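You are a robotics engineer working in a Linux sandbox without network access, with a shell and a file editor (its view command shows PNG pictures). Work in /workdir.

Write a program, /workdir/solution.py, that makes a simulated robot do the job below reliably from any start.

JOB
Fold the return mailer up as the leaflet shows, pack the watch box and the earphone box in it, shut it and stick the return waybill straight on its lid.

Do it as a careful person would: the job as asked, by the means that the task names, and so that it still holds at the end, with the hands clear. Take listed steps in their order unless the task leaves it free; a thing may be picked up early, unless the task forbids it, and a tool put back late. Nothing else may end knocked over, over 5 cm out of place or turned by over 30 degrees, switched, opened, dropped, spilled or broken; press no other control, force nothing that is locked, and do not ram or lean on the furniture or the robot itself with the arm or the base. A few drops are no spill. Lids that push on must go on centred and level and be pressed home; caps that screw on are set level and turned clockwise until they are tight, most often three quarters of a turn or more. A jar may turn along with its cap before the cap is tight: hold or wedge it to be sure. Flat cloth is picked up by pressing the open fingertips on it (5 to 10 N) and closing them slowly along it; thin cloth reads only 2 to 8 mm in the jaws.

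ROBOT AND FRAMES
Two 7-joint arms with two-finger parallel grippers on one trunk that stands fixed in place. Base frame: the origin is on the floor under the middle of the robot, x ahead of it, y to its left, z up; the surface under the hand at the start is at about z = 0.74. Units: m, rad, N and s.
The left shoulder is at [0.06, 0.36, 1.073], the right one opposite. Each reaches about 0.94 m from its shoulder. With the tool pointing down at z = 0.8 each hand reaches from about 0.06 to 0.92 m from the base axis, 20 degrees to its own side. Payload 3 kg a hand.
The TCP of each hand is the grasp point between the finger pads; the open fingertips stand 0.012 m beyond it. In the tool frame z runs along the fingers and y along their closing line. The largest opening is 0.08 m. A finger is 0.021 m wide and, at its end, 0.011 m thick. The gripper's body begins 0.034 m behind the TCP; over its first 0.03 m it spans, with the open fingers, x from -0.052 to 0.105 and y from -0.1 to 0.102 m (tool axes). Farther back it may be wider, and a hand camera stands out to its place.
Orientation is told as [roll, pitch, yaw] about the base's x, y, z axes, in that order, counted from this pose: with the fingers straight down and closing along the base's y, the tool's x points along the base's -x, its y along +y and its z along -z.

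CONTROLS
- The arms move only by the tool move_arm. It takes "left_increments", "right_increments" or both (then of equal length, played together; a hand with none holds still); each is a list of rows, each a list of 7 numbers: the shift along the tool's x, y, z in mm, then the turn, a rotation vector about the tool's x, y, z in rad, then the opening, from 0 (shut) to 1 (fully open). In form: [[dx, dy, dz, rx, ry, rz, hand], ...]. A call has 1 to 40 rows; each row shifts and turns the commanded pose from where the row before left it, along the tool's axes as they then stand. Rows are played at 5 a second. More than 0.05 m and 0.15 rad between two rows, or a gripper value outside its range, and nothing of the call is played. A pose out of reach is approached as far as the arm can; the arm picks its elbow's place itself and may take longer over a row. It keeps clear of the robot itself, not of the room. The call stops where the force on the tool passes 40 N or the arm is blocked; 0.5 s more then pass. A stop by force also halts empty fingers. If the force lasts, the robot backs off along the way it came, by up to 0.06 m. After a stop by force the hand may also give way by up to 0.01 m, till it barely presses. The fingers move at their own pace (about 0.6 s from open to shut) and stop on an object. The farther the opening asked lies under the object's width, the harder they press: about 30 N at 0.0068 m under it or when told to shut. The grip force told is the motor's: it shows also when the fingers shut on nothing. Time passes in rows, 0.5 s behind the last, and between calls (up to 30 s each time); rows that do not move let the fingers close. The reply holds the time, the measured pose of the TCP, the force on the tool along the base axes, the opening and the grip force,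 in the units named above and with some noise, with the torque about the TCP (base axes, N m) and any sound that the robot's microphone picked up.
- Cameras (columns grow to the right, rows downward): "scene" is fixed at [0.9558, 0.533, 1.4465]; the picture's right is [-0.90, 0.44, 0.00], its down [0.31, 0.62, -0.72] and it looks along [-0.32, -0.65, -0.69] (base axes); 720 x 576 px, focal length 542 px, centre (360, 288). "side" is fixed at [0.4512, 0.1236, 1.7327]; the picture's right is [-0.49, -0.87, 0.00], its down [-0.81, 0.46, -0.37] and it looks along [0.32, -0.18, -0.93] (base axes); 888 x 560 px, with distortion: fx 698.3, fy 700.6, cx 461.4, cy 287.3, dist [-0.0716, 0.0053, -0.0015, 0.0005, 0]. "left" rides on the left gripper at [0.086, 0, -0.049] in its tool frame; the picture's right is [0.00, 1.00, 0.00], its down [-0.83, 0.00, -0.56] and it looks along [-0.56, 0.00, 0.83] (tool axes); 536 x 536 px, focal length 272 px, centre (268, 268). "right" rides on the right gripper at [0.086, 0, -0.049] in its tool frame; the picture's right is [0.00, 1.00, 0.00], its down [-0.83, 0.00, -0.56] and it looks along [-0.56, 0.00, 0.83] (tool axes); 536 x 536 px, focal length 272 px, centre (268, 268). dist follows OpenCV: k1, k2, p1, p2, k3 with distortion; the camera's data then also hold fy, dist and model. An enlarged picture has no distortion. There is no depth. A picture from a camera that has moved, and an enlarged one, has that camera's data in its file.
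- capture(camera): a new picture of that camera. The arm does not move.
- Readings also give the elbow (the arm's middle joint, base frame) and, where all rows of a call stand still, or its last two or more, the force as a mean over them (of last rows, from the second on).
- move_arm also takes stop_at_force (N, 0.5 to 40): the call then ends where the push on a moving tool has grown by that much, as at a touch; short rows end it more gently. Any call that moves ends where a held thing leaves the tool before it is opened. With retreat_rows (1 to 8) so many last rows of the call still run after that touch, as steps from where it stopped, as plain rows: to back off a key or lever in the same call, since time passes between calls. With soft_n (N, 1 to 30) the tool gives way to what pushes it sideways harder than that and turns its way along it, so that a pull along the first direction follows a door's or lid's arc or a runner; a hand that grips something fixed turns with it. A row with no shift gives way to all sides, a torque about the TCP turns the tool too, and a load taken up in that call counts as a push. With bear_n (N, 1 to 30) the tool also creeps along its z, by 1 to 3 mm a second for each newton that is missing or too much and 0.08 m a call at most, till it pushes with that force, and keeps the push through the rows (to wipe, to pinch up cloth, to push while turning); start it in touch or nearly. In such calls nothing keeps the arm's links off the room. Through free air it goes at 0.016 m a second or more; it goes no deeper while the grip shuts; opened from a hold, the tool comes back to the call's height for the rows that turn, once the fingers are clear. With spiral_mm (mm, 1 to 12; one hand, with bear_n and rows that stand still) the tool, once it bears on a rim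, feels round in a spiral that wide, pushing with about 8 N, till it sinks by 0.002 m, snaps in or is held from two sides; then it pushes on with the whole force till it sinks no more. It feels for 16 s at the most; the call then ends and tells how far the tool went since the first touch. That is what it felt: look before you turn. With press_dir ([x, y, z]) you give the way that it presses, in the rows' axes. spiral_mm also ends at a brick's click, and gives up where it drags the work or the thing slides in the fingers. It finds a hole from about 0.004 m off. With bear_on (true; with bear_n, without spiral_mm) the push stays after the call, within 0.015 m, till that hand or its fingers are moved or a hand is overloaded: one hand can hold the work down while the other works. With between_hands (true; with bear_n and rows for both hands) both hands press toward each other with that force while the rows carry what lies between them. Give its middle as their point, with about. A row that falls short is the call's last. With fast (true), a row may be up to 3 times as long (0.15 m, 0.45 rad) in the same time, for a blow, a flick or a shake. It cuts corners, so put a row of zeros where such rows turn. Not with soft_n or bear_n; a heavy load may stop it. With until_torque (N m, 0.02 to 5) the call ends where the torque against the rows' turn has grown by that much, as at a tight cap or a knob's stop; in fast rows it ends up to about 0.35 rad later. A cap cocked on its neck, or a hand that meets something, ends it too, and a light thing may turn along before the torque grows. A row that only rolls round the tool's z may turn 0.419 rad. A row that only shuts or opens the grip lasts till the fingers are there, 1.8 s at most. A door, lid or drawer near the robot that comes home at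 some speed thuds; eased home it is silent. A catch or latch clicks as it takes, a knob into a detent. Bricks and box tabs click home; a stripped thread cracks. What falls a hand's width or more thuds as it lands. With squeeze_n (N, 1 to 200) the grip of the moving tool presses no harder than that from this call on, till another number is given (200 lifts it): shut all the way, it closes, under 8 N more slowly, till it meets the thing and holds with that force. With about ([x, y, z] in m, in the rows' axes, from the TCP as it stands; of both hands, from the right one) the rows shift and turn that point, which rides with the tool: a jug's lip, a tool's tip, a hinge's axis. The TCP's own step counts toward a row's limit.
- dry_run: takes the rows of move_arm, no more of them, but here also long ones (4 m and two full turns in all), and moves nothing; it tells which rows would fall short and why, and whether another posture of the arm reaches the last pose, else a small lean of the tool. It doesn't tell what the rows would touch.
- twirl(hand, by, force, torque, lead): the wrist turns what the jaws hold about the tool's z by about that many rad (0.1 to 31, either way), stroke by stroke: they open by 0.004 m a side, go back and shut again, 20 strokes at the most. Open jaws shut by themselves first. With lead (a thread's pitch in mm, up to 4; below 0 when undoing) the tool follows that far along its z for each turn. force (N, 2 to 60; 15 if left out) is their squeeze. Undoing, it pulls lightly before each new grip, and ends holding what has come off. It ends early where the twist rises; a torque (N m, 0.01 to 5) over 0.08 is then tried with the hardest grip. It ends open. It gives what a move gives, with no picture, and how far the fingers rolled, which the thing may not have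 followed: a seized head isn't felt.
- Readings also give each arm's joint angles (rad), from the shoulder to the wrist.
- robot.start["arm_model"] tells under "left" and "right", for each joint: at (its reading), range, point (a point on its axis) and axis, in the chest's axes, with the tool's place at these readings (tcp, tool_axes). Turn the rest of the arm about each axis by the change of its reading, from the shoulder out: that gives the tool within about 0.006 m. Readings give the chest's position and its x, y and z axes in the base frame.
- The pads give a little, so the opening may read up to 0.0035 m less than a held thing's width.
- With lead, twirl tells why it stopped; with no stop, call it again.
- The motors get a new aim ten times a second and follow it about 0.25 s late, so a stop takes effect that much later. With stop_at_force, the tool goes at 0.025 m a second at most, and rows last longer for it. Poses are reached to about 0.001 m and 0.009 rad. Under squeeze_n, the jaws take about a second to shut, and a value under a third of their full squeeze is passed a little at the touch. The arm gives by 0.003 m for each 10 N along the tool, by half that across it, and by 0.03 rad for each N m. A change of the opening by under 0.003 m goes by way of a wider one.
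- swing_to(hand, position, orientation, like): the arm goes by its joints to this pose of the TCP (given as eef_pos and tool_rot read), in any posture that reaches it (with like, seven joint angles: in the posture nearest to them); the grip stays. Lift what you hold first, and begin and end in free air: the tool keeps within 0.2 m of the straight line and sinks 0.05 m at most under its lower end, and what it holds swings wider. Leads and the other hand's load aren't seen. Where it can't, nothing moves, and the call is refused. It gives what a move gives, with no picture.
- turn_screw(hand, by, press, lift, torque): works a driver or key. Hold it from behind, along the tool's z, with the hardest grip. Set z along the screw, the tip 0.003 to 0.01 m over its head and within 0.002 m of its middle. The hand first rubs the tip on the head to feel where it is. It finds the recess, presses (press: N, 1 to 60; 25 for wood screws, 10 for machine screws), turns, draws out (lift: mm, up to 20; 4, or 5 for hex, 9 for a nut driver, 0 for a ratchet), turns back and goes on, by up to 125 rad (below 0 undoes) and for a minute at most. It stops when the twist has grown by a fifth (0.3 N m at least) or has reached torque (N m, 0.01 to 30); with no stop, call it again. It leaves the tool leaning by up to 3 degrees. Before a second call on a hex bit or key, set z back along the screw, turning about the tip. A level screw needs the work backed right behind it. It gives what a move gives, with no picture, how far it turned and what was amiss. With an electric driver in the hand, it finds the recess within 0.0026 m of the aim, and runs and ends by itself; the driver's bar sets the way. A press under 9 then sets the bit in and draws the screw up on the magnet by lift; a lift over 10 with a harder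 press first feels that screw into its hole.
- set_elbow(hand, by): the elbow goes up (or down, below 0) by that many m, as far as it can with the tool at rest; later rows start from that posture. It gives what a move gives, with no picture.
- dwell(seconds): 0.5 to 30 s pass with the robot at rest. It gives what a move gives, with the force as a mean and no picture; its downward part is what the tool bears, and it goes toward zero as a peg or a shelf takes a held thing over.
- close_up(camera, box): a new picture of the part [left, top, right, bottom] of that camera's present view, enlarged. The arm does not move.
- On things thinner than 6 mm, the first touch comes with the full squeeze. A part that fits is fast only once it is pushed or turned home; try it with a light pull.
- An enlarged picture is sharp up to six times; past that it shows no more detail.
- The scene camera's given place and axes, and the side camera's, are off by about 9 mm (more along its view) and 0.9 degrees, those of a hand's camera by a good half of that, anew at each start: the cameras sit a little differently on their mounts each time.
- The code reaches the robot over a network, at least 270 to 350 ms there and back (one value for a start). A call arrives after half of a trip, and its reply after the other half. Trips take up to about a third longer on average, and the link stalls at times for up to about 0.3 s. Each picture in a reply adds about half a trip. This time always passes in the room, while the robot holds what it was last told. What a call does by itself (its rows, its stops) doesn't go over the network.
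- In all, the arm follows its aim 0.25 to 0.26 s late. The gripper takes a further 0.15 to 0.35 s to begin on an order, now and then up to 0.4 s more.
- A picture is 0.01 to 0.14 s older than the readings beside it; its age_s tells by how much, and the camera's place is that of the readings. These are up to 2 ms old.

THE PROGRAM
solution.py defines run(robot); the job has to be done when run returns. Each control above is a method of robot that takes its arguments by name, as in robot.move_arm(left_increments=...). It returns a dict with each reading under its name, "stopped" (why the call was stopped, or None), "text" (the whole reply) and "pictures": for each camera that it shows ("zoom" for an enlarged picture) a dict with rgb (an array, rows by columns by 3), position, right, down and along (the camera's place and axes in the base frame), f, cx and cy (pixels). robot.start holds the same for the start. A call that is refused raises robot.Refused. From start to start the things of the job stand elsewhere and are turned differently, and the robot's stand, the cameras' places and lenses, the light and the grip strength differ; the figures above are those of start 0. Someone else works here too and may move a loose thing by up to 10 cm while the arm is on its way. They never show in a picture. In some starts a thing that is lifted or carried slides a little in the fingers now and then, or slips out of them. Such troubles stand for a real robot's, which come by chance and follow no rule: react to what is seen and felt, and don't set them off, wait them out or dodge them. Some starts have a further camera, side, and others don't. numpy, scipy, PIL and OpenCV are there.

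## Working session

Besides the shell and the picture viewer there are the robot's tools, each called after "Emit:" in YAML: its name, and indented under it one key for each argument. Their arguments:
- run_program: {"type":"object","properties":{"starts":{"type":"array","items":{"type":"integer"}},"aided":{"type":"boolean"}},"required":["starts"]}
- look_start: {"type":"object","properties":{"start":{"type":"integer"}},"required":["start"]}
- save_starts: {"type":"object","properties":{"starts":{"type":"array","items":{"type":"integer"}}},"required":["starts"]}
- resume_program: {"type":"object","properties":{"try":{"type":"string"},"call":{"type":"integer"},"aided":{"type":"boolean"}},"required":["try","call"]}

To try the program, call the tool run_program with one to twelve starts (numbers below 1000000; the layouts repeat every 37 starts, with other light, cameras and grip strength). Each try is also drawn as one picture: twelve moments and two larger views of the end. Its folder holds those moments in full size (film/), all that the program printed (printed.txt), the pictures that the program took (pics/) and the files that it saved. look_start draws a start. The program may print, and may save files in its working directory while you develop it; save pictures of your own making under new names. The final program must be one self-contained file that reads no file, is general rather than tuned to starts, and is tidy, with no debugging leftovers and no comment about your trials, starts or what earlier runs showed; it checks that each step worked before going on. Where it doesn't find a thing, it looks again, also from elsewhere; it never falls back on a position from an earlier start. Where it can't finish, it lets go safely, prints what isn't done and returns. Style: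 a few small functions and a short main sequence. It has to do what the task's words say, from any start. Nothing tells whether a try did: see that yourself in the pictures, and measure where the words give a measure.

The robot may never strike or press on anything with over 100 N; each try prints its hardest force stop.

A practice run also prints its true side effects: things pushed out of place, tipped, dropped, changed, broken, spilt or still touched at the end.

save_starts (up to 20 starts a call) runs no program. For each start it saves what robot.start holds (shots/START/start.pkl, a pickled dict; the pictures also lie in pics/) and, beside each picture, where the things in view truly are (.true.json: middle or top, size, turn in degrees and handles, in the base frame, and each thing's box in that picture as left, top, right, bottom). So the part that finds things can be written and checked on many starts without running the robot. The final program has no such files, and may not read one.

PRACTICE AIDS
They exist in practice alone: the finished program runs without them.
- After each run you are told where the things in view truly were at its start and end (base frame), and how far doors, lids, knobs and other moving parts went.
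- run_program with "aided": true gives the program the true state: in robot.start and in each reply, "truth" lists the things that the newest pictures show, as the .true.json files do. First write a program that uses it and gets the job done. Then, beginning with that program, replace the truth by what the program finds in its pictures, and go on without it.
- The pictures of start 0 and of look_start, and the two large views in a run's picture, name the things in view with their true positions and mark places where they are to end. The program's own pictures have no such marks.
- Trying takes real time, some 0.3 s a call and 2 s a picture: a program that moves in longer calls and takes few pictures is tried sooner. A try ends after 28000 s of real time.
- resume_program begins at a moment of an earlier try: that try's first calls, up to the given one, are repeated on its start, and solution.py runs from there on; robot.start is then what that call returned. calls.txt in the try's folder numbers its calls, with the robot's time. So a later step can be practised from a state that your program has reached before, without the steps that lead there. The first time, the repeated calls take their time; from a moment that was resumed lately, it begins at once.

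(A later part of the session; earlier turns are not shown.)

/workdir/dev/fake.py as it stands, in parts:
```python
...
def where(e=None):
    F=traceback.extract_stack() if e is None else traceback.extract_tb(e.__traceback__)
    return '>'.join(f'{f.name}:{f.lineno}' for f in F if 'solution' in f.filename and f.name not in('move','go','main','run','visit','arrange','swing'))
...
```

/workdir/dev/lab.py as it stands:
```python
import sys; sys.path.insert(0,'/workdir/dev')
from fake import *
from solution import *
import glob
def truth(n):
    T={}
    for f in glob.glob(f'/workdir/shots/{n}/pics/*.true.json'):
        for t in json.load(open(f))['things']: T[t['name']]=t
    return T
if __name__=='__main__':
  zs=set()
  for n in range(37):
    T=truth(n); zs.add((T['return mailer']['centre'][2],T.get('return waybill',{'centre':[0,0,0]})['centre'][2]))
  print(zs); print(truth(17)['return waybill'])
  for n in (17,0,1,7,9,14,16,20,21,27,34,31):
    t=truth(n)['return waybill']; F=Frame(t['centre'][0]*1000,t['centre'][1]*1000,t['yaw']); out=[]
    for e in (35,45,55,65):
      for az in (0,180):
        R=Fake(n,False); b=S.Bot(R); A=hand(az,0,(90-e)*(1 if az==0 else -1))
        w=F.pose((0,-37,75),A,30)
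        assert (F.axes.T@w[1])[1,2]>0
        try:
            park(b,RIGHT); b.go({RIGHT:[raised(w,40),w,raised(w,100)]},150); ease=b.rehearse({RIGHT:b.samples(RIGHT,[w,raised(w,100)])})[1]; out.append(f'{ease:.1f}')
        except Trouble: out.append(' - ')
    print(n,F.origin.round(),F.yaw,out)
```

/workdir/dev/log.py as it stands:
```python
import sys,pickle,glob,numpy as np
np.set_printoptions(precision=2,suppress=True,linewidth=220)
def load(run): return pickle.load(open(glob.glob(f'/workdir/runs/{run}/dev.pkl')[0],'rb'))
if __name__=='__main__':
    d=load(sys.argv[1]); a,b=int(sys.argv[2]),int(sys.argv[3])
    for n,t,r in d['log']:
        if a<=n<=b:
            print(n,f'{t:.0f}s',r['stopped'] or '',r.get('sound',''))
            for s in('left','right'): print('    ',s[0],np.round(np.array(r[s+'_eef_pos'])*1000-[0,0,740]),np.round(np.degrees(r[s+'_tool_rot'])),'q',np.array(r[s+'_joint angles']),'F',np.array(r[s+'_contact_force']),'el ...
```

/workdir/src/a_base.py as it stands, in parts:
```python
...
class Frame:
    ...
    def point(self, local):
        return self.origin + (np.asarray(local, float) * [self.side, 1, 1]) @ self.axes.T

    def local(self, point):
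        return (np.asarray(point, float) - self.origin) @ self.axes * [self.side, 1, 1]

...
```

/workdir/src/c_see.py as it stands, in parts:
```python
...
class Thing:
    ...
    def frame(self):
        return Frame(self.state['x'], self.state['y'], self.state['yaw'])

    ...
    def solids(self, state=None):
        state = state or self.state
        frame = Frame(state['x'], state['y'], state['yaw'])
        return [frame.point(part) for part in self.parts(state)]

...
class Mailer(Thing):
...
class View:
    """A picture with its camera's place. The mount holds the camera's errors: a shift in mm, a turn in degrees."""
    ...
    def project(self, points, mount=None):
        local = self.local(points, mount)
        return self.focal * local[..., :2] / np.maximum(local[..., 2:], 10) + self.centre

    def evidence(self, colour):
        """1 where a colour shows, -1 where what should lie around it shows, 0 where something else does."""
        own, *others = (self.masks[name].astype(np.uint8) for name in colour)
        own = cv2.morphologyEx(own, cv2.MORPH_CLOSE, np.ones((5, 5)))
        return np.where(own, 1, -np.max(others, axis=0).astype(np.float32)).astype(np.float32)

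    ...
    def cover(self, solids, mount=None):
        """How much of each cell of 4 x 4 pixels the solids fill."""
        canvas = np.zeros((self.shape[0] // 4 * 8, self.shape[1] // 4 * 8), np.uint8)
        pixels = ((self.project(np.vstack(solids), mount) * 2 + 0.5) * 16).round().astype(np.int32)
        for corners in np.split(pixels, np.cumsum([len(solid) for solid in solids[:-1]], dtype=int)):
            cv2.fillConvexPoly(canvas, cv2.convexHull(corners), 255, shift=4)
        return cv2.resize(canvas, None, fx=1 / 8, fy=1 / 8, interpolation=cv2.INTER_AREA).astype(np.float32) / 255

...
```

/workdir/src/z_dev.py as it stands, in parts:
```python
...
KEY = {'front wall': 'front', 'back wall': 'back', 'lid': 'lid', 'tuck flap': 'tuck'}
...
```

View /workdir/runs/056_start21/film.png

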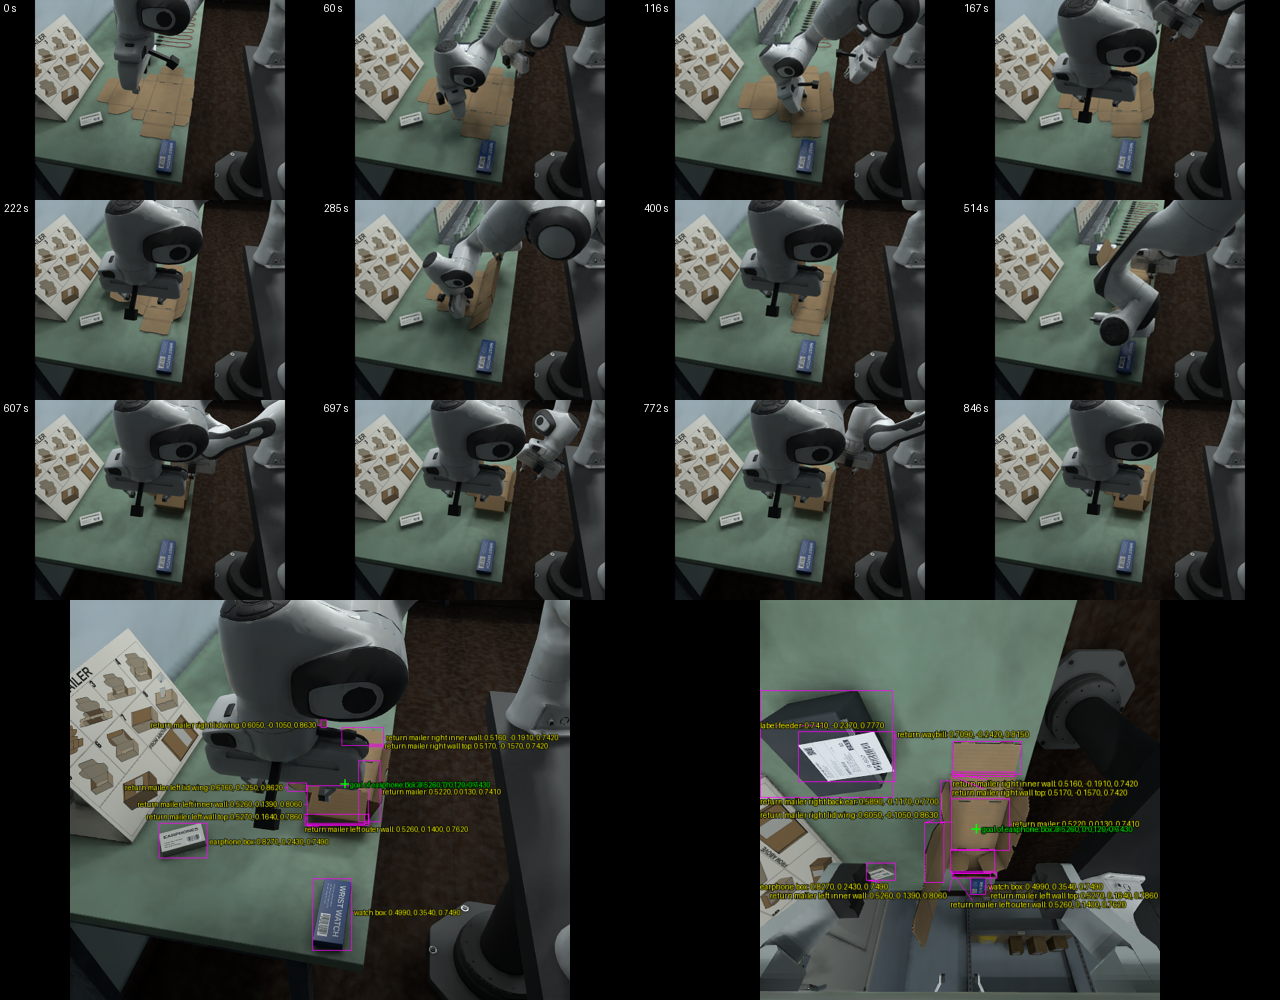

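```bash
cd /workdir; grep -l "squeezed" runs/0*/printed.txt | tail -8; for f in $(grep -l "squeezed" runs/0*/printed.txt | tail -4); do echo $f; grep -E "nudged|over|down|squeezed|pressed|done|click|flap|on finger" $f | cut -c1-230 | head -24; done
```

```text
runs/035_start17/printed.txt
runs/041_start17/printed.txt
runs/042_start17/printed.txt
runs/043_start17/printed.txt
runs/044_start17/printed.txt
runs/046_start17/printed.txt
runs/051_start17/printed.txt
runs/043_start17/printed.txt
256s squeezed | back=85 front=89 Lbackear=90 Lfrontear=90 Linner=111 Louter=90 Lwalltop=69 | M [509.  -9.   1.] -90.0 0  | FL [-0.1 -0.3 -1.1] FR [0.2 0.6 0.6] w 8.6 2.6 
258s pressed | back=85 front=89 Lbackear=90 Lfrontear=90 Linner=111 Louter=90 Lwalltop=69 | M [509. -10.   1.] -90.0 0  | FL [-5.2  2.1 20.4] FR [ 0.9 -0.1 -0.7] w 8.6 2.6 
260s pressed | back=85 front=89 Lbackear=90 Lfrontear=90 Linner=111 Louter=90 Lwalltop=69 | M [509. -10.   1.] -90.0 0  | FL [-8.7  5.2 35. ] FR [ 1.8 -0.4 -1.2] w 8.6 2.6 
263s done | front=88 Lbackear=85 Lfrontear=86 Linner=65 Louter=51 Lwalltop=49 | M [509.  -9.   1.] -90.0 0  | FL [-0.2  0.5  1. ] FR [-0.1 -0.5  1.2] w 29.4 2.6 
runs/044_start17/printed.txt
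255s squeezed | back=85 front=89 Lbackear=90 Lfrontear=90 Linner=110 Louter=90 Lwalltop=70 | M [509. -10.   2.] -90.0 0  | FL [-0.1  0.6 -1.4] FR [ 0.1 -0.3  0.9] w 8.9 2.6 
   >> heard: click, click
257s pressed 22 31.5 | back=85 front=89 Lbackear=90 Lfrontear=90 Linner=99 Louter=90 Lwalltop=82 | M [509. -10.   1.] -90.0 0  | FL [-7.3  2.5 25.5] FR [ 1.3 -0.1 -0.1] w 9.0 2.6 
261s done | front=89 Lbackear=90 Lfrontear=90 Linner=98 Louter=90 Lwalltop=81 | M [509. -10.   1.] -90.0 0  | FL [ 0.6  0.6 -0.7] FR [-0.3  0.1 -0.5] w 30.3 2.6 
runs/046_start17/printed.txt
345s on finger | front=88 Lbackear=90 Lfrontear=90 Linner=98 Louter=90 Lwalltop=81 Rbackear=80 Rfrontear=84 Rinner=7 Router=42 Rwalltop=8 | M [509.  80.   1.] -90.0 0  | FL [-0.1  0.8  1.7] FR [ 0.7 -1.2 -0.4] w 2.6 0.0 
350s flap | back=84 front=88 Lbackear=90 Lfrontear=90 Linner=98 Louter=90 Lwalltop=81 Rfrontear=85 Router=42 | M [509.  81.   1.] -90.0 0  | FL [-0.4  0.  -0.9] FR [ 0.   0.  -0.6] w 2.6 0.0 
361s over | front=88 Lbackear=90 Lfrontear=90 Linner=98 Louter=90 Lwalltop=81 Rbackear=90 Rfrontear=90 Rinner=12 Router=90 Rwalltop=66 | M [510.  81.   1.] -90.0 0  | FL [ 0.6 -0.1 -0.6] FR [-0.6 -0.   2.7] w 2.6 45.1 
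366s down | front=89 Lbackear=90 Lfrontear=90 Linner=98 Louter=90 Lwalltop=81 Rbackear=89 Rfrontear=90 Rinner=66 Router=89 Rwalltop=96 | M [508.  80.   1.] -90.0 0  | FL [-0.9 -1.4 -2.1] FR [1.1 1.6 2.6] w 2.6 19.7 
369s squeezed | front=89 Lbackear=90 Lfrontear=90 Linner=98 Louter=90 Lwalltop=81 Rbackear=90 Rfrontear=90 Rinner=111 Router=90 Rwalltop=69 | M [509.  80.   2.] -90.0 1  | FL [-1.6  2.5  1. ] FR [ 1.5 -2.8 -1.5] w 2.6 8.8 
   >> heard: click, click
372s pressed 22 29.2 | front=89 Lbackear=90 Lfrontear=90 Linner=98 Louter=90 Lwalltop=81 Rbackear=90 Rfrontear=90 Rinner=100 Router=90 Rwalltop=81 | M [508.  82.   1.] -90.0 0  | FL [-0.8  3.6 -1. ] FR [-4.3 -7.7 22.1] w 2.6 9.6 
376s done | front=89 Lbackear=90 Lfrontear=90 Linner=98 Louter=90 Lwalltop=81 Rbackear=90 Rfrontear=90 Rinner=99 Router=90 Rwalltop=81 | M [509.  81.   1.] -90.0 0  | FL [-0.6  1.6 -1.3] FR [ 0.6  0.  -0.6] w 2.6 30.0 
runs/051_start17/printed.txt
361s over | back=84 front=89 Linner=98 Louter=90 Lwalltop=81 Rbackear=90 Rfrontear=90 Rinner=12 Router=90 Rwalltop=66 | M [510.  81.   1.] -90.0 0  | FL [ 0.   0.2 -0.7] FR [-1.  0.  2.] w 2.6 45.4 
366s down | back=86 front=89 Linner=98 Louter=90 Lwalltop=81 Rbackear=89 Rfrontear=90 Rinner=68 Router=89 Rwalltop=94 | M [508.  79.   1.] -90.0 0  | FL [-1.4 -3.1 -1.1] FR [1.  3.  2.6] w 2.6 20.0 
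369s squeezed | back=86 front=89 Linner=98 Louter=90 Lwalltop=81 Rbackear=90 Rfrontear=90 Rinner=111 Router=90 Rwalltop=69 | M [509.  80.   3.] -90.0 1  | FL [-1.7  2.1  1.7] FR [ 1.7 -2.2 -1.9] w 2.6 8.7 
   >> heard: click, click
372s pressed 22 28.1 | back=86 front=89 Linner=98 Louter=90 Lwalltop=81 Rbackear=90 Rfrontear=90 Rinner=99 Router=90 Rwalltop=81 | M [509.  81.   1.] -90.0 0  | FL [-0.5  3.2 -0.8] FR [-5.8 -7.3 23.1] w 2.6 9.2 
375s done | front=89 Linner=98 Louter=90 Lwalltop=81 Rbackear=90 Rfrontear=90 Rinner=98 Router=90 Rwalltop=81 | M [509.  80.   1.] -90.0 0  | FL [ 0.  -0.2  0.2] FR [0.2 1.  0.6] w 2.6 30.4 
466s tuck | back=86 front=88 Linner=98 Louter=90 Lwalltop=81 Rfrontear=90 Rwalltop=81 tuckflap=47 | M [507. -69.   1.] -89.0 0  | FL [0.2 0.2 0.2] FR [-0.4  0.3  0.8] w 2.5 40.5 
487s wing flat | back=88 front=89 Linner=98 Louter=90 Lwalltop=81 lid=-3 Rbackear=90 Rinner=98 Rwing=172 Rwalltop=81 tuckflap=47 | M [508. -69.   1.] -89.0 0  | FL [ 0.9  1.  -0.1] FR [-0.8 -0.4  2.7] w 2.5 7.3 
501s parked | Rbackear=90 Rfrontear=90 Rinner=98 Rwing=103 Router=90 Rwalltop=81 tuckflap=47 | M [507. -69.   0.] -89.0 0  | FL [ 0.9 -0.1  0.1] FR [0.9 0.6 0.4] w 79.9 79.8 
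532s wing flat | front=89 Linner=98 Lwing=172 Lwalltop=81 lid=-3 Rbackear=90 Rfrontear=90 Rinner=98 Router=90 Rwalltop=81 tuckflap=47 | M [506. -75.   1.] -90.0 0  | FL [-1.   1.4 -0. ] FR [ 1.2 -2.3  0.4] w 6.8 2.6 
546s parked | Lwing=103 Rbackear=90 Rfrontear=90 Rinner=98 Rwing=87 Router=90 Rwalltop=81 tuckflap=47 | M [505. -74.   0.] -89.0 0  | FL [0.3 0.2 0.4] FR [-0.1  0.7 -0.3] w 79.8 79.9 
558s caught | back=89 front=89 Linner=98 Lwing=103 Lwalltop=81 lid=3 Rbackear=90 Rinner=98 Rwing=87 Rwalltop=81 tuckflap=49 | M [505. -74.   0.] -89.0 0  | FL [-0.2  0.   0.1] FR [ 3.2 -0.5 12.3] w 79.8 66.7 
564s bent | back=91 front=89 Linner=98 Lwing=103 Lwalltop=81 lid=-5 Rbackear=90 Rinner=98 Rwing=87 Rwalltop=81 tuckflap=112 | M [420. -75.  34.] -89.0 30  | FL [ 0.  0. -0.] FR [-0.1 -0.3  0.1] w 79.8 53.8 
569s led 55 | back=86 front=91 Lfrontear=90 Linner=98 Lwing=103 Lwalltop=81 lid=64 Rfrontear=90 Rwing=88 Rwalltop=81 tuckflap=115 | M [425. -75.  48.] -89.0 52  | FL [ 0.1  0.2 -0. ] FR [-8.1 -8.2 36.4] w 79.8 52.8 
572s  | back=87 front=91 Linner=98 Lwing=103 Lwalltop=81 lid=61 Rfrontear=90 Rinner=98 Rwing=88 Rwalltop=81 tuckflap=115 | M [427. -74.  47.] -89.0 50  | FL [-0.5  0.1  0. ] FR [ 1.1 -0.3  5.6] w 79.8 52.8 
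```

```bash
cd /workdir; cat > dev/rep.py <<'EOF'
# replay of recorded looks
import sys,os; sys.path.insert(0,'/workdir/dev'); os.chdir('/workdir')
from lab import *
import log as LG, time
from functools import lru_cache
def loadpic(f):
    p=json.load(open(f[:-4]+'.json')); p['rgb']=cv2.imread(f)[...,::-1].copy(); return p
def und(p):
    if 'dist' in p:
        K=lambda fy:np.array([[p['f'],0,p['cx']],[0,fy,p['cy']],[0,0,1]]); return cv2.undistort(p['rgb'],K(p['fy']),np.array(p['dist']),None,K(p['f']))
    return p['rgb']
@lru_cache(None)
def run(r): return LG.load(r)
def tracks(r,name=None,kind=None):
    out,last=[],None
    for t in run(r)['tracks']:
        key=(t['n'],t['name'],t['kind'])
        if (name is None or t['name']==name) and (kind is None or t['kind']==kind) and key!=last: out.append(t); last=key
    return out
def views(r,t):
    V=[]
    for cam,k,balls in t['views']:
        fs=sorted(glob.glob(f'runs/{r}/pics/*_{cam}.png'))
        if 'resumed' in t: fs=[f for f in fs if '/000_' not in f]
        p=loadpic(fs[k]); v=S.View(cam,p,t['tables'][cam],t['mounts'][cam],balls); v.rgb=und(p); v.pic=p; V.append(v)
    return V
def thing(t,which='after'):
    return (S.Mailer if t['name']=='mailer' else S.Thing)(t['name'],t['colour'],t['size'],**{k:v for k,v in t[which].items() if isinstance(k,str)}).__class__ and mk(t,t[which])
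def mk(t,state):
    o=(S.Mailer if t['name']=='mailer' else S.Thing)(t['name'],t['colour'],t['size']); o.state=dict(state); return o
def true_mailer(t):
    T=t['truth']; m=T['return mailer']; o=S.Mailer('mailer',('card','table')); o.state=dict(x=m['centre'][0]*1000,y=m['centre'][1]*1000,yaw=m['yaw'])
    o.state.update({S.KEY[n]:u['now'] for n,u in T.items() if n in S.KEY}); return o
def show(V,things,colour=None,cols=4,w=480,out='/tmp/m.png',crop=None):
    ims=[]
    for v,th in zip(V,things if isinstance(things[0],list) else [things]*len(V)):
        im=v.rgb[...,::-1].copy()
        if colour: e=v.evidence(colour); im=(im*.7+np.where(e[...,None]>0,(0,40,76),np.where(e[...,None]<0,(76,0,0),0))).astype('u1')
        x0=y0=0; k=w/im.shape[1]
        if crop:
            c=v.project(th[0].frame.point((0,crop[1],50))[None])[0]; z=v.local(th[0].frame.point((0,crop[1],50))[None])[0,2]; r=v.focal*crop[0]/z; x0,y0=c-r; k=w/2/r
        im=cv2.warpAffine(im,np.array([[k,0,-x0*k],[0,k,-y0*k]]),(w,w),flags=cv2.INTER_CUBIC if k>1 else cv2.INTER_AREA)
        for t,col in zip(th,((0,255,255),(255,0,255),(255,255,0))):
            for s in (t.solids() if not getattr(t,'hide',0) else []):
                cv2.polylines(im,[cv2.convexHull(((v.project(s)-(x0,y0))*k*16).round().astype('i4'))],True,col,1,cv2.LINE_AA,4)
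        ims.append(im)
    ims+=[0*ims[0]]*(-len(ims)%cols); cv2.imwrite(out,np.vstack([np.hstack(ims[i:i+cols]) for i in range(0,len(ims),cols)]))
EOF
cat > /tmp/t.py <<'EOF'
import sys; sys.path.insert(0,'/workdir/dev')
from rep import *
r='056_start21'; T=tracks(r,'mailer','track'); print([(round(t['t']),t['n']) for t in T]); V=[];H=[]
for tt in (378,482,606):
    t=[t for t in T if abs(t['t']-tt)<1][0]; v=views(r,t); V+=v; m=true_mailer(t); m.hide=1; H+=[[m]]*len(v); print([x.camera for x in v])
show(V,H,('card','table'),len(v),500,crop=(300,30))
EOF
python3 /tmp/t.py
```

```text
[(15, 10), (80, 26), (123, 40), (222, 75), (233, 80), (299, 108), (322, 117), (378, 138), (417, 155), (482, 175), (521, 185), (606, 213), (673, 235), (705, 253), (753, 269), (781, 285)]
['scene', 'right', 'left', 'side']
['scene', 'right', 'left', 'side']
['scene', 'right', 'left', 'side']
```

View /tmp/m.png

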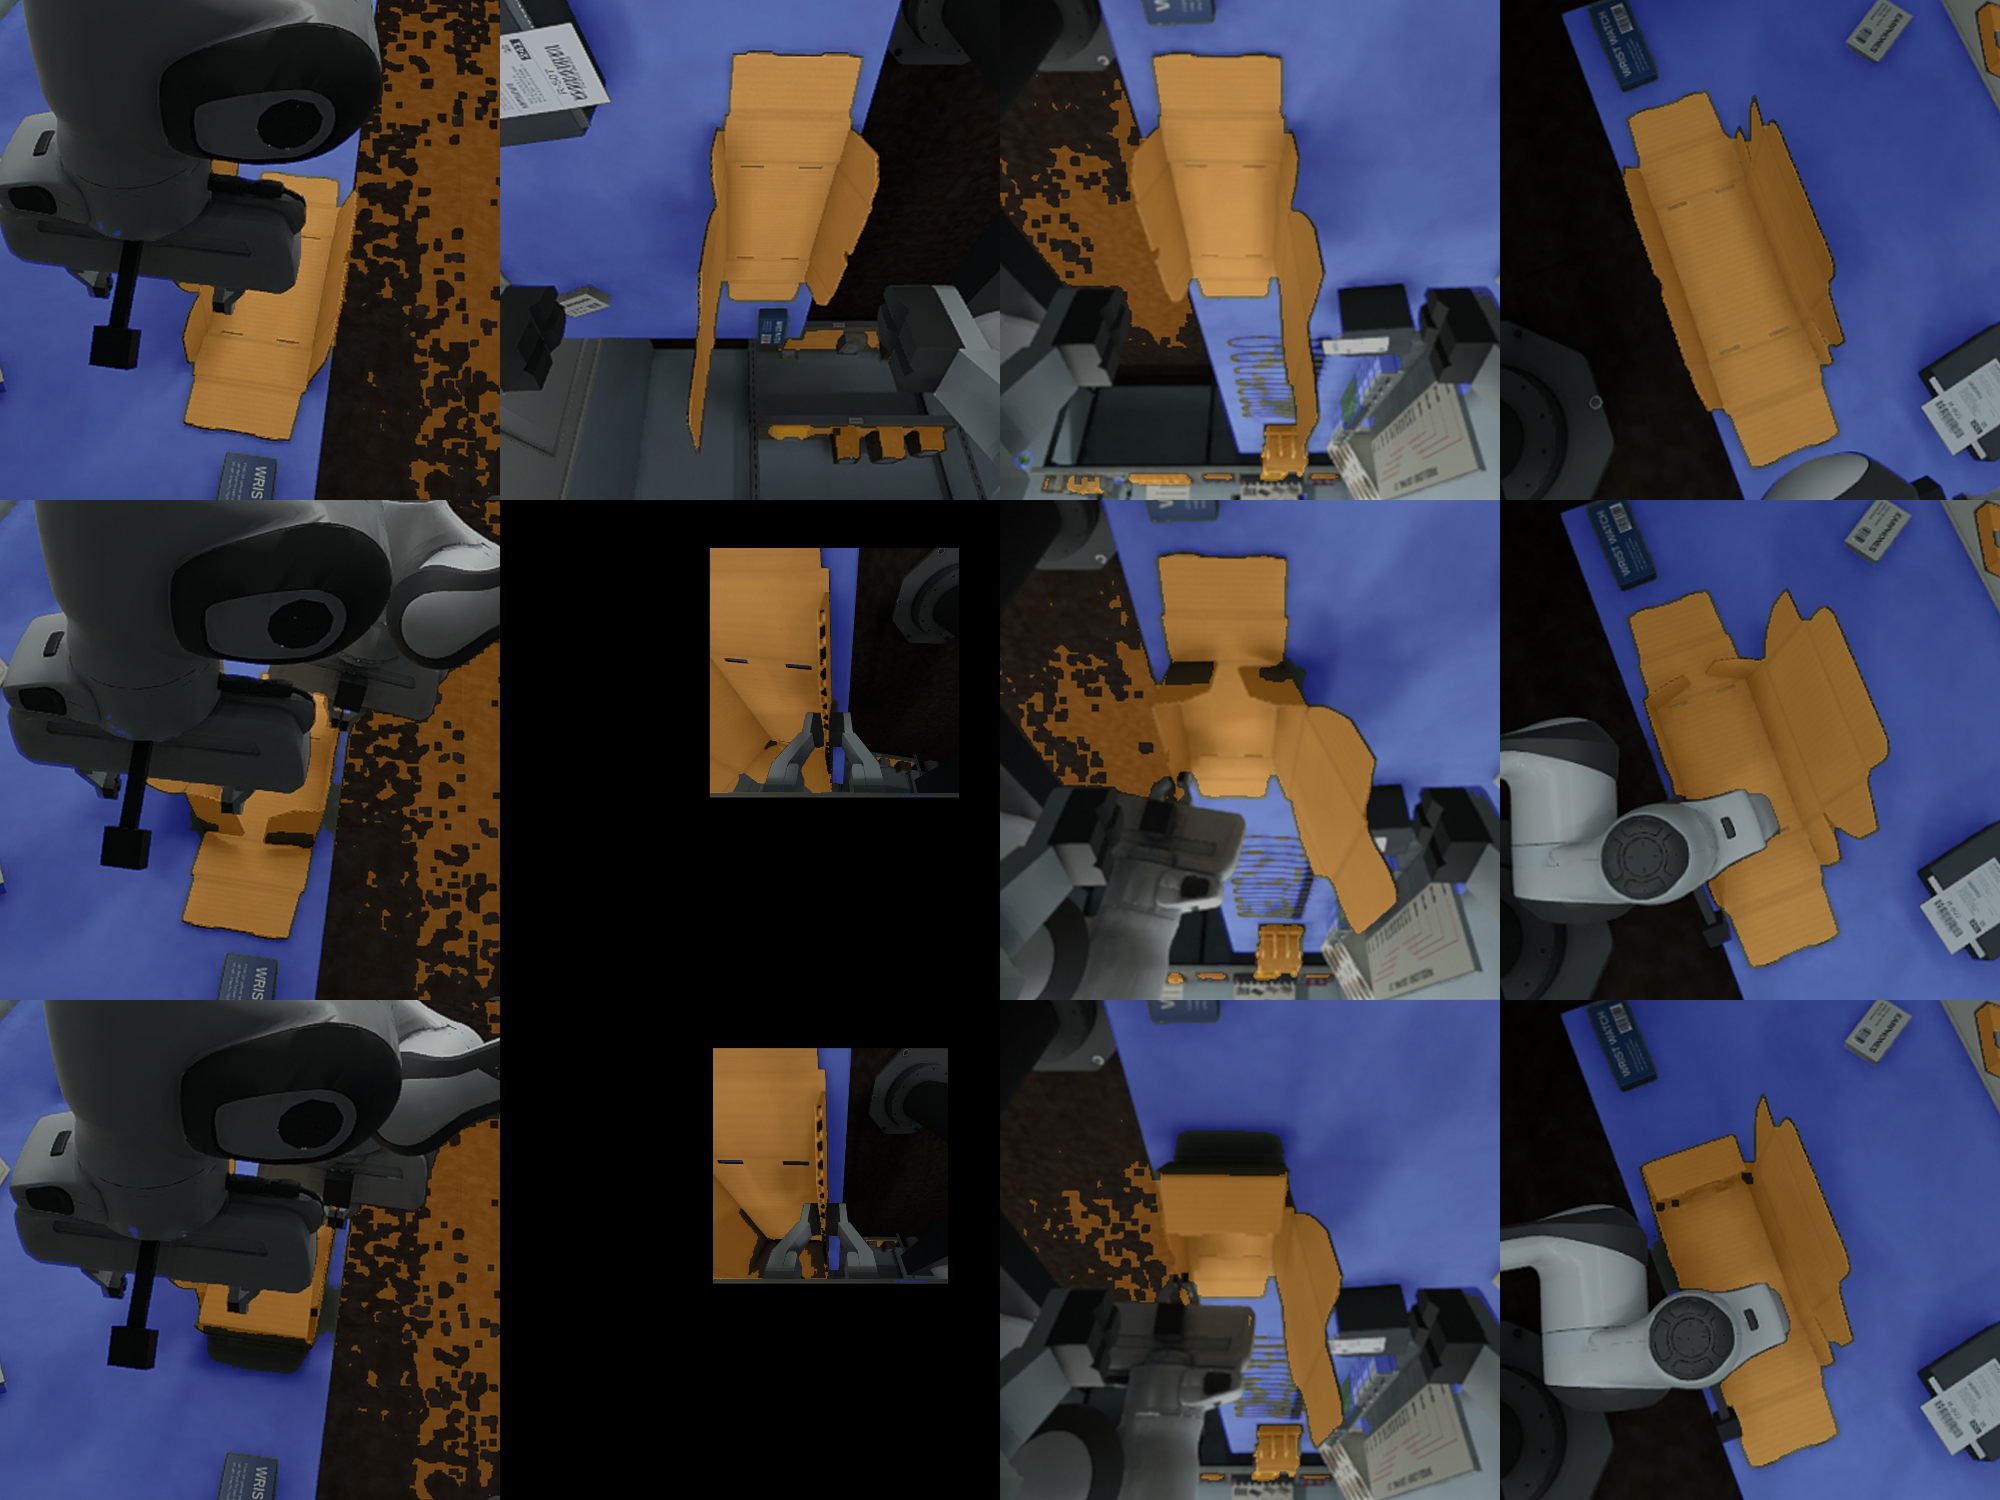

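```bash
cd /workdir; cat > /tmp/t.py <<'EOF'
import sys; sys.path.insert(0,'/workdir/dev')
from rep import *
np.set_printoptions(precision=2,suppress=True,linewidth=200)
for r,E in (('056_start21',435),('056_start17',335),('056_start9',435),('056_start7',335),('056_start2',285),('056_start14',335)):
    acc={}
    for t in tracks(r,'mailer','track')[1::2]:
        m=true_mailer(t)
        for v in views(r,t):
            if v.local(np.vstack(m.solids()))[:,2].min()<20: continue
            L=np.log(cv2.GaussianBlur(v.rgb.astype('f4'),(0,0),1)+3)-t['tables'][v.camera]; red,blue,br=L[...,0]-L[...,1],L[...,2]-L[...,1],L[...,1]
            cov=cv2.resize(v.cover(m.solids()),v.shape[::-1]); hue=(red-blue>.35)&(red<.7)&(blue<-.05)
            inside=(cv2.erode(cov,np.ones((5,5)))>.99)&hue
            yy,xx=np.mgrid[:v.shape[0],:v.shape[1]]; d=np.dstack([(xx-v.centre[0])/v.focal,(yy-v.centre[1])/v.focal,np.ones(v.shape)])@v.axes.T; P=v.position+d*((740-v.position[2])/d[...,2:])
            off=(P[...,0]<E-10)&(P[...,0]>E-200)&(d[...,2]<0)&(abs(P[...,1]-m.state['y'])<300)&(cv2.dilate(cov,np.ones((9,9)))<.01)&(red-blue>.25)
            a=acc.setdefault(v.camera,[[],[]]); a[0].append(np.c_[br[inside],red[inside],blue[inside]]); a[1].append(np.c_[br[off],red[off],blue[off]])
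    for c,(a,b) in acc.items():
        a,b=np.vstack(a),np.vstack(b)
        print(r[4:],c[:2],'card',np.percentile(a[:,0],[1,5,20,50]),np.median(a[:,1:],0),'floor',*([np.percentile(b[:,0],[5,50,90,99]),np.median(b[:,1:],0)] if len(b) else []))
EOF
python3 /tmp/t.py; python3 dev/log.py 056_start7 113 116;  python3 dev/log.py 056_start9 116 118; python3 dev/log.py 056_start21 20 39 | grep -v "^  "; python3 dev/log.py 056_start21 57 66
```

```text
start21 sc card [-1.26 -0.58 -0.22  0.03] [ 0.33 -0.15] floor [-1.38 -1.14 -0.96 -0.83] [ 0.4  -0.07]
start21 ri card [-1.58 -0.85 -0.39 -0.15] [ 0.33 -0.14] floor [-2.56 -2.12 -1.71 -1.3 ] [ 0.46 -0.11]
start21 le card [-1.09 -0.53 -0.31 -0.05] [ 0.31 -0.17] floor [-1.57 -1.22 -1.06 -0.96] [ 0.37 -0.08]
start21 si card [-0.85 -0.6  -0.38 -0.18] [ 0.31 -0.17] floor [-2.6  -2.17 -1.5  -1.3 ] [ 0.41 -0.13]
start17 sc card [-0.5  -0.36 -0.24 -0.07] [ 0.34 -0.14] floor [-2.17 -1.87 -1.68 -1.55] [ 0.5  -0.12]
start17 ri card [-0.6  -0.27 -0.13 -0.02] [ 0.31 -0.14] floor [-1.76 -1.48 -1.29 -1.17] [ 0.41 -0.1 ]
start17 le card [-0.85 -0.55 -0.14  0.05] [ 0.32 -0.15] floor [-1.58 -1.27 -1.07 -0.93] [ 0.41 -0.09]
start17 si card [-0.66 -0.42 -0.3  -0.14] [ 0.33 -0.15] floor [-2.26 -1.96 -1.76 -1.64] [ 0.47 -0.14]
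start9 sc card [-1.   -0.89 -0.79 -0.26] [ 0.31 -0.15] floor [-2.04 -1.8  -1.64 -1.55] [ 0.41 -0.09]
start9 ri card [-0.83 -0.67 -0.41 -0.15] [ 0.32 -0.15] floor [-2.01 -1.74 -1.56 -1.44] [ 0.41 -0.1 ]
start9 le card [-1.12 -0.66 -0.41 -0.09] [ 0.34 -0.15] floor [-1.71 -1.4  -1.24 -1.12] [ 0.42 -0.08]
start9 si card [-0.75 -0.64 -0.37 -0.15] [ 0.31 -0.15] floor [-2.24 -1.9  -1.63 -1.48] [ 0.42 -0.12]
start7 sc card [-0.91 -0.8  -0.59 -0.17] [ 0.31 -0.17] floor [-1.99 -1.78 -1.63 -1.5 ] [ 0.42 -0.13]
start7 ri card [-0.84 -0.65 -0.41 -0.13] [ 0.31 -0.15] floor [-1.9  -1.69 -1.54 -1.43] [ 0.42 -0.11]
start7 le card [-1.11 -0.77 -0.46 -0.13] [ 0.32 -0.15] floor [-1.65 -1.4  -1.25 -1.13] [ 0.4  -0.08]
start7 si card [-0.66 -0.54 -0.37 -0.13] [ 0.33 -0.15] floor [-2.33 -1.99 -1.77 -1.55] [ 0.46 -0.14]
start2 sc card [-0.2  -0.15 -0.09 -0.04] [ 0.34 -0.13] floor [-2.39 -2.12 -1.9  -1.74] [ 0.49 -0.14]
start2 ri card [-0.22 -0.18 -0.13 -0.08] [ 0.32 -0.14] floor [-2.   -1.68 -1.51 -1.42] [ 0.42 -0.11]
start2 le card [-0.09 -0.04  0.01  0.06] [ 0.32 -0.15] floor [-1.69 -1.4  -1.2  -1.08] [ 0.41 -0.1 ]
start2 si card [-0.16 -0.13 -0.08 -0.03] [ 0.32 -0.15] floor [-2.35 -1.96 -1.64 -1.51] [ 0.44 -0.15]
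start14 sc card [-0.41 -0.08 -0.04  0.03] [ 0.31 -0.15] floor [-1.61 -1.33 -1.15 -1.04] [ 0.38 -0.07]
start14 ri card [-0.35 -0.31 -0.23 -0.16] [ 0.32 -0.14] floor [-2.08 -1.79 -1.59 -1.47] [ 0.43 -0.14]
start14 le card [-0.16 -0.11 -0.05  0.02] [ 0.32 -0.15] floor [-1.65 -1.36 -1.17 -1.05] [ 0.4  -0.07]
start14 si card [-0.28 -0.23 -0.19 -0.13] [ 0.3  -0.17] floor [-2.44 -2.12 -1.89 -1.74] [ 0.44 -0.16]
116 352s  
     l [498.  15.  50.] [  0. -10.  -2.] q [ 0.02  0.62  0.59  2.18 -1.03  0.48  1.41] F [0.1 0.7 0.8] elbow [0.3  0.31 1.29]
     r [ 445. -192.   52.] [-9. -6. 89.] q [-1.44 -0.67  2.1   2.57  1.61  0.51 -2.28] F [-0.5 -1.4 -0.5] elbow [ 0.1  -0.12  1.3 ]
118 355s  
     l [436.  69. 130.] [  0. -10.  -1.] q [-0.05  0.18  0.66  2.54 -0.6   0.37  1.13] F [-0.2  0.4 -0.1] elbow [0.18 0.32 1.38]
     r [ 463. -192.   52.] [-1. -6. 90.] q [-1.42 -0.85  1.97  2.48  1.47  0.83 -2.18] F [ 0.5 -1.1  0.3] elbow [ 0.09 -0.09  1.26]
20 71s  
21 77s  
27 96s  
33 108s  
34 116s  
35 117s  
36 123s  
57 181s  
     l [577. 359. 269.] [  0. -12. -90.] q [ 0.2  -0.01 -0.25  2.25  0.26  0.93 -1.78] F [0.5 0.5 0.1] elbow [0.14 0.36 1.39]
     r [455. -52.  55.] [-11.  -6.  91.] q [-1.09 -1.16  1.92  2.35  1.68  0.89 -1.89] F [-1.9 -2.8 10.3] elbow [-0.01 -0.06  1.17]
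58 186s  
     l [625. 122.  53.] [  15.  -22. -180.] q [ 0.26  0.74  0.06  1.7   0.38  1.02 -3.04] F [ 0.6 -0.5  0.3] elbow [0.32 0.29 1.25]
     r [455. -51.  55.] [-11.  -6.  91.] q [-1.09 -1.16  1.92  2.35  1.68  0.89 -1.89] F [-0.8 -0.5 10.3] elbow [-0.01 -0.06  1.17]
63 194s  
     l [624. 122.  18.] [  15.  -22. -180.] q [ 0.25  0.81  0.07  1.68  0.38  0.97 -3.05] F [-5.8  2.1 18.8] elbow [0.34 0.28 1.23]
     r [455. -51.  55.] [-11.  -6.  91.] q [-1.09 -1.16  1.92  2.35  1.68  0.89 -1.89] F [ 0.7 -0.8  8.8] elbow [-0.01 -0.06  1.17]
64 201s  
     l [626. 121.  18.] [ 15. -22. 180.] q [ 0.25  0.82  0.07  1.67  0.38  0.97 -3.05] F [-2.   0.3 18.6] elbow [0.34 0.28 1.23]
     r [514. -51. 149.] [ 9. -6. 90.] q [-1.38 -1.01  1.77  2.07  1.22  1.33 -1.76] F [-0.7 -1.3  1.6] elbow [ 0.09 -0.07  1.23]
65 203s  
     l [623. 121. 213.] [  15.  -22. -180.] q [ 0.26  0.47  0.05  1.7   0.35  1.27 -2.94] F [ 0.3  0.1 -0.1] elbow [0.27 0.3  1.32]
     r [515. -50. 148.] [ 9. -6. 89.] q [-1.38 -1.01  1.77  2.07  1.22  1.33 -1.75] F [ 0.4  0.4 -0.1] elbow [ 0.09 -0.07  1.23]
66 205s stopped in row 7 (right hand): the force on the tool passed its limit at 40 N (the readings are from after the stop); the commanded pose is now the measured one 
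     l [623. 121. 213.] [  15.  -22. -180.] q [ 0.26  0.47  0.05  1.7   0.35  1.28 -2.94] F [ 0.1 -0.5 -0.9] elbow [0.27 0.3  1.32]
     r [458. -51.  68.] [-8. -6. 91.] q [-1.11 -1.11  1.9   2.34  1.6   0.92 -1.87] F [-0.1  0.   1.2] elbow [ 0.   -0.06  1.19]
```

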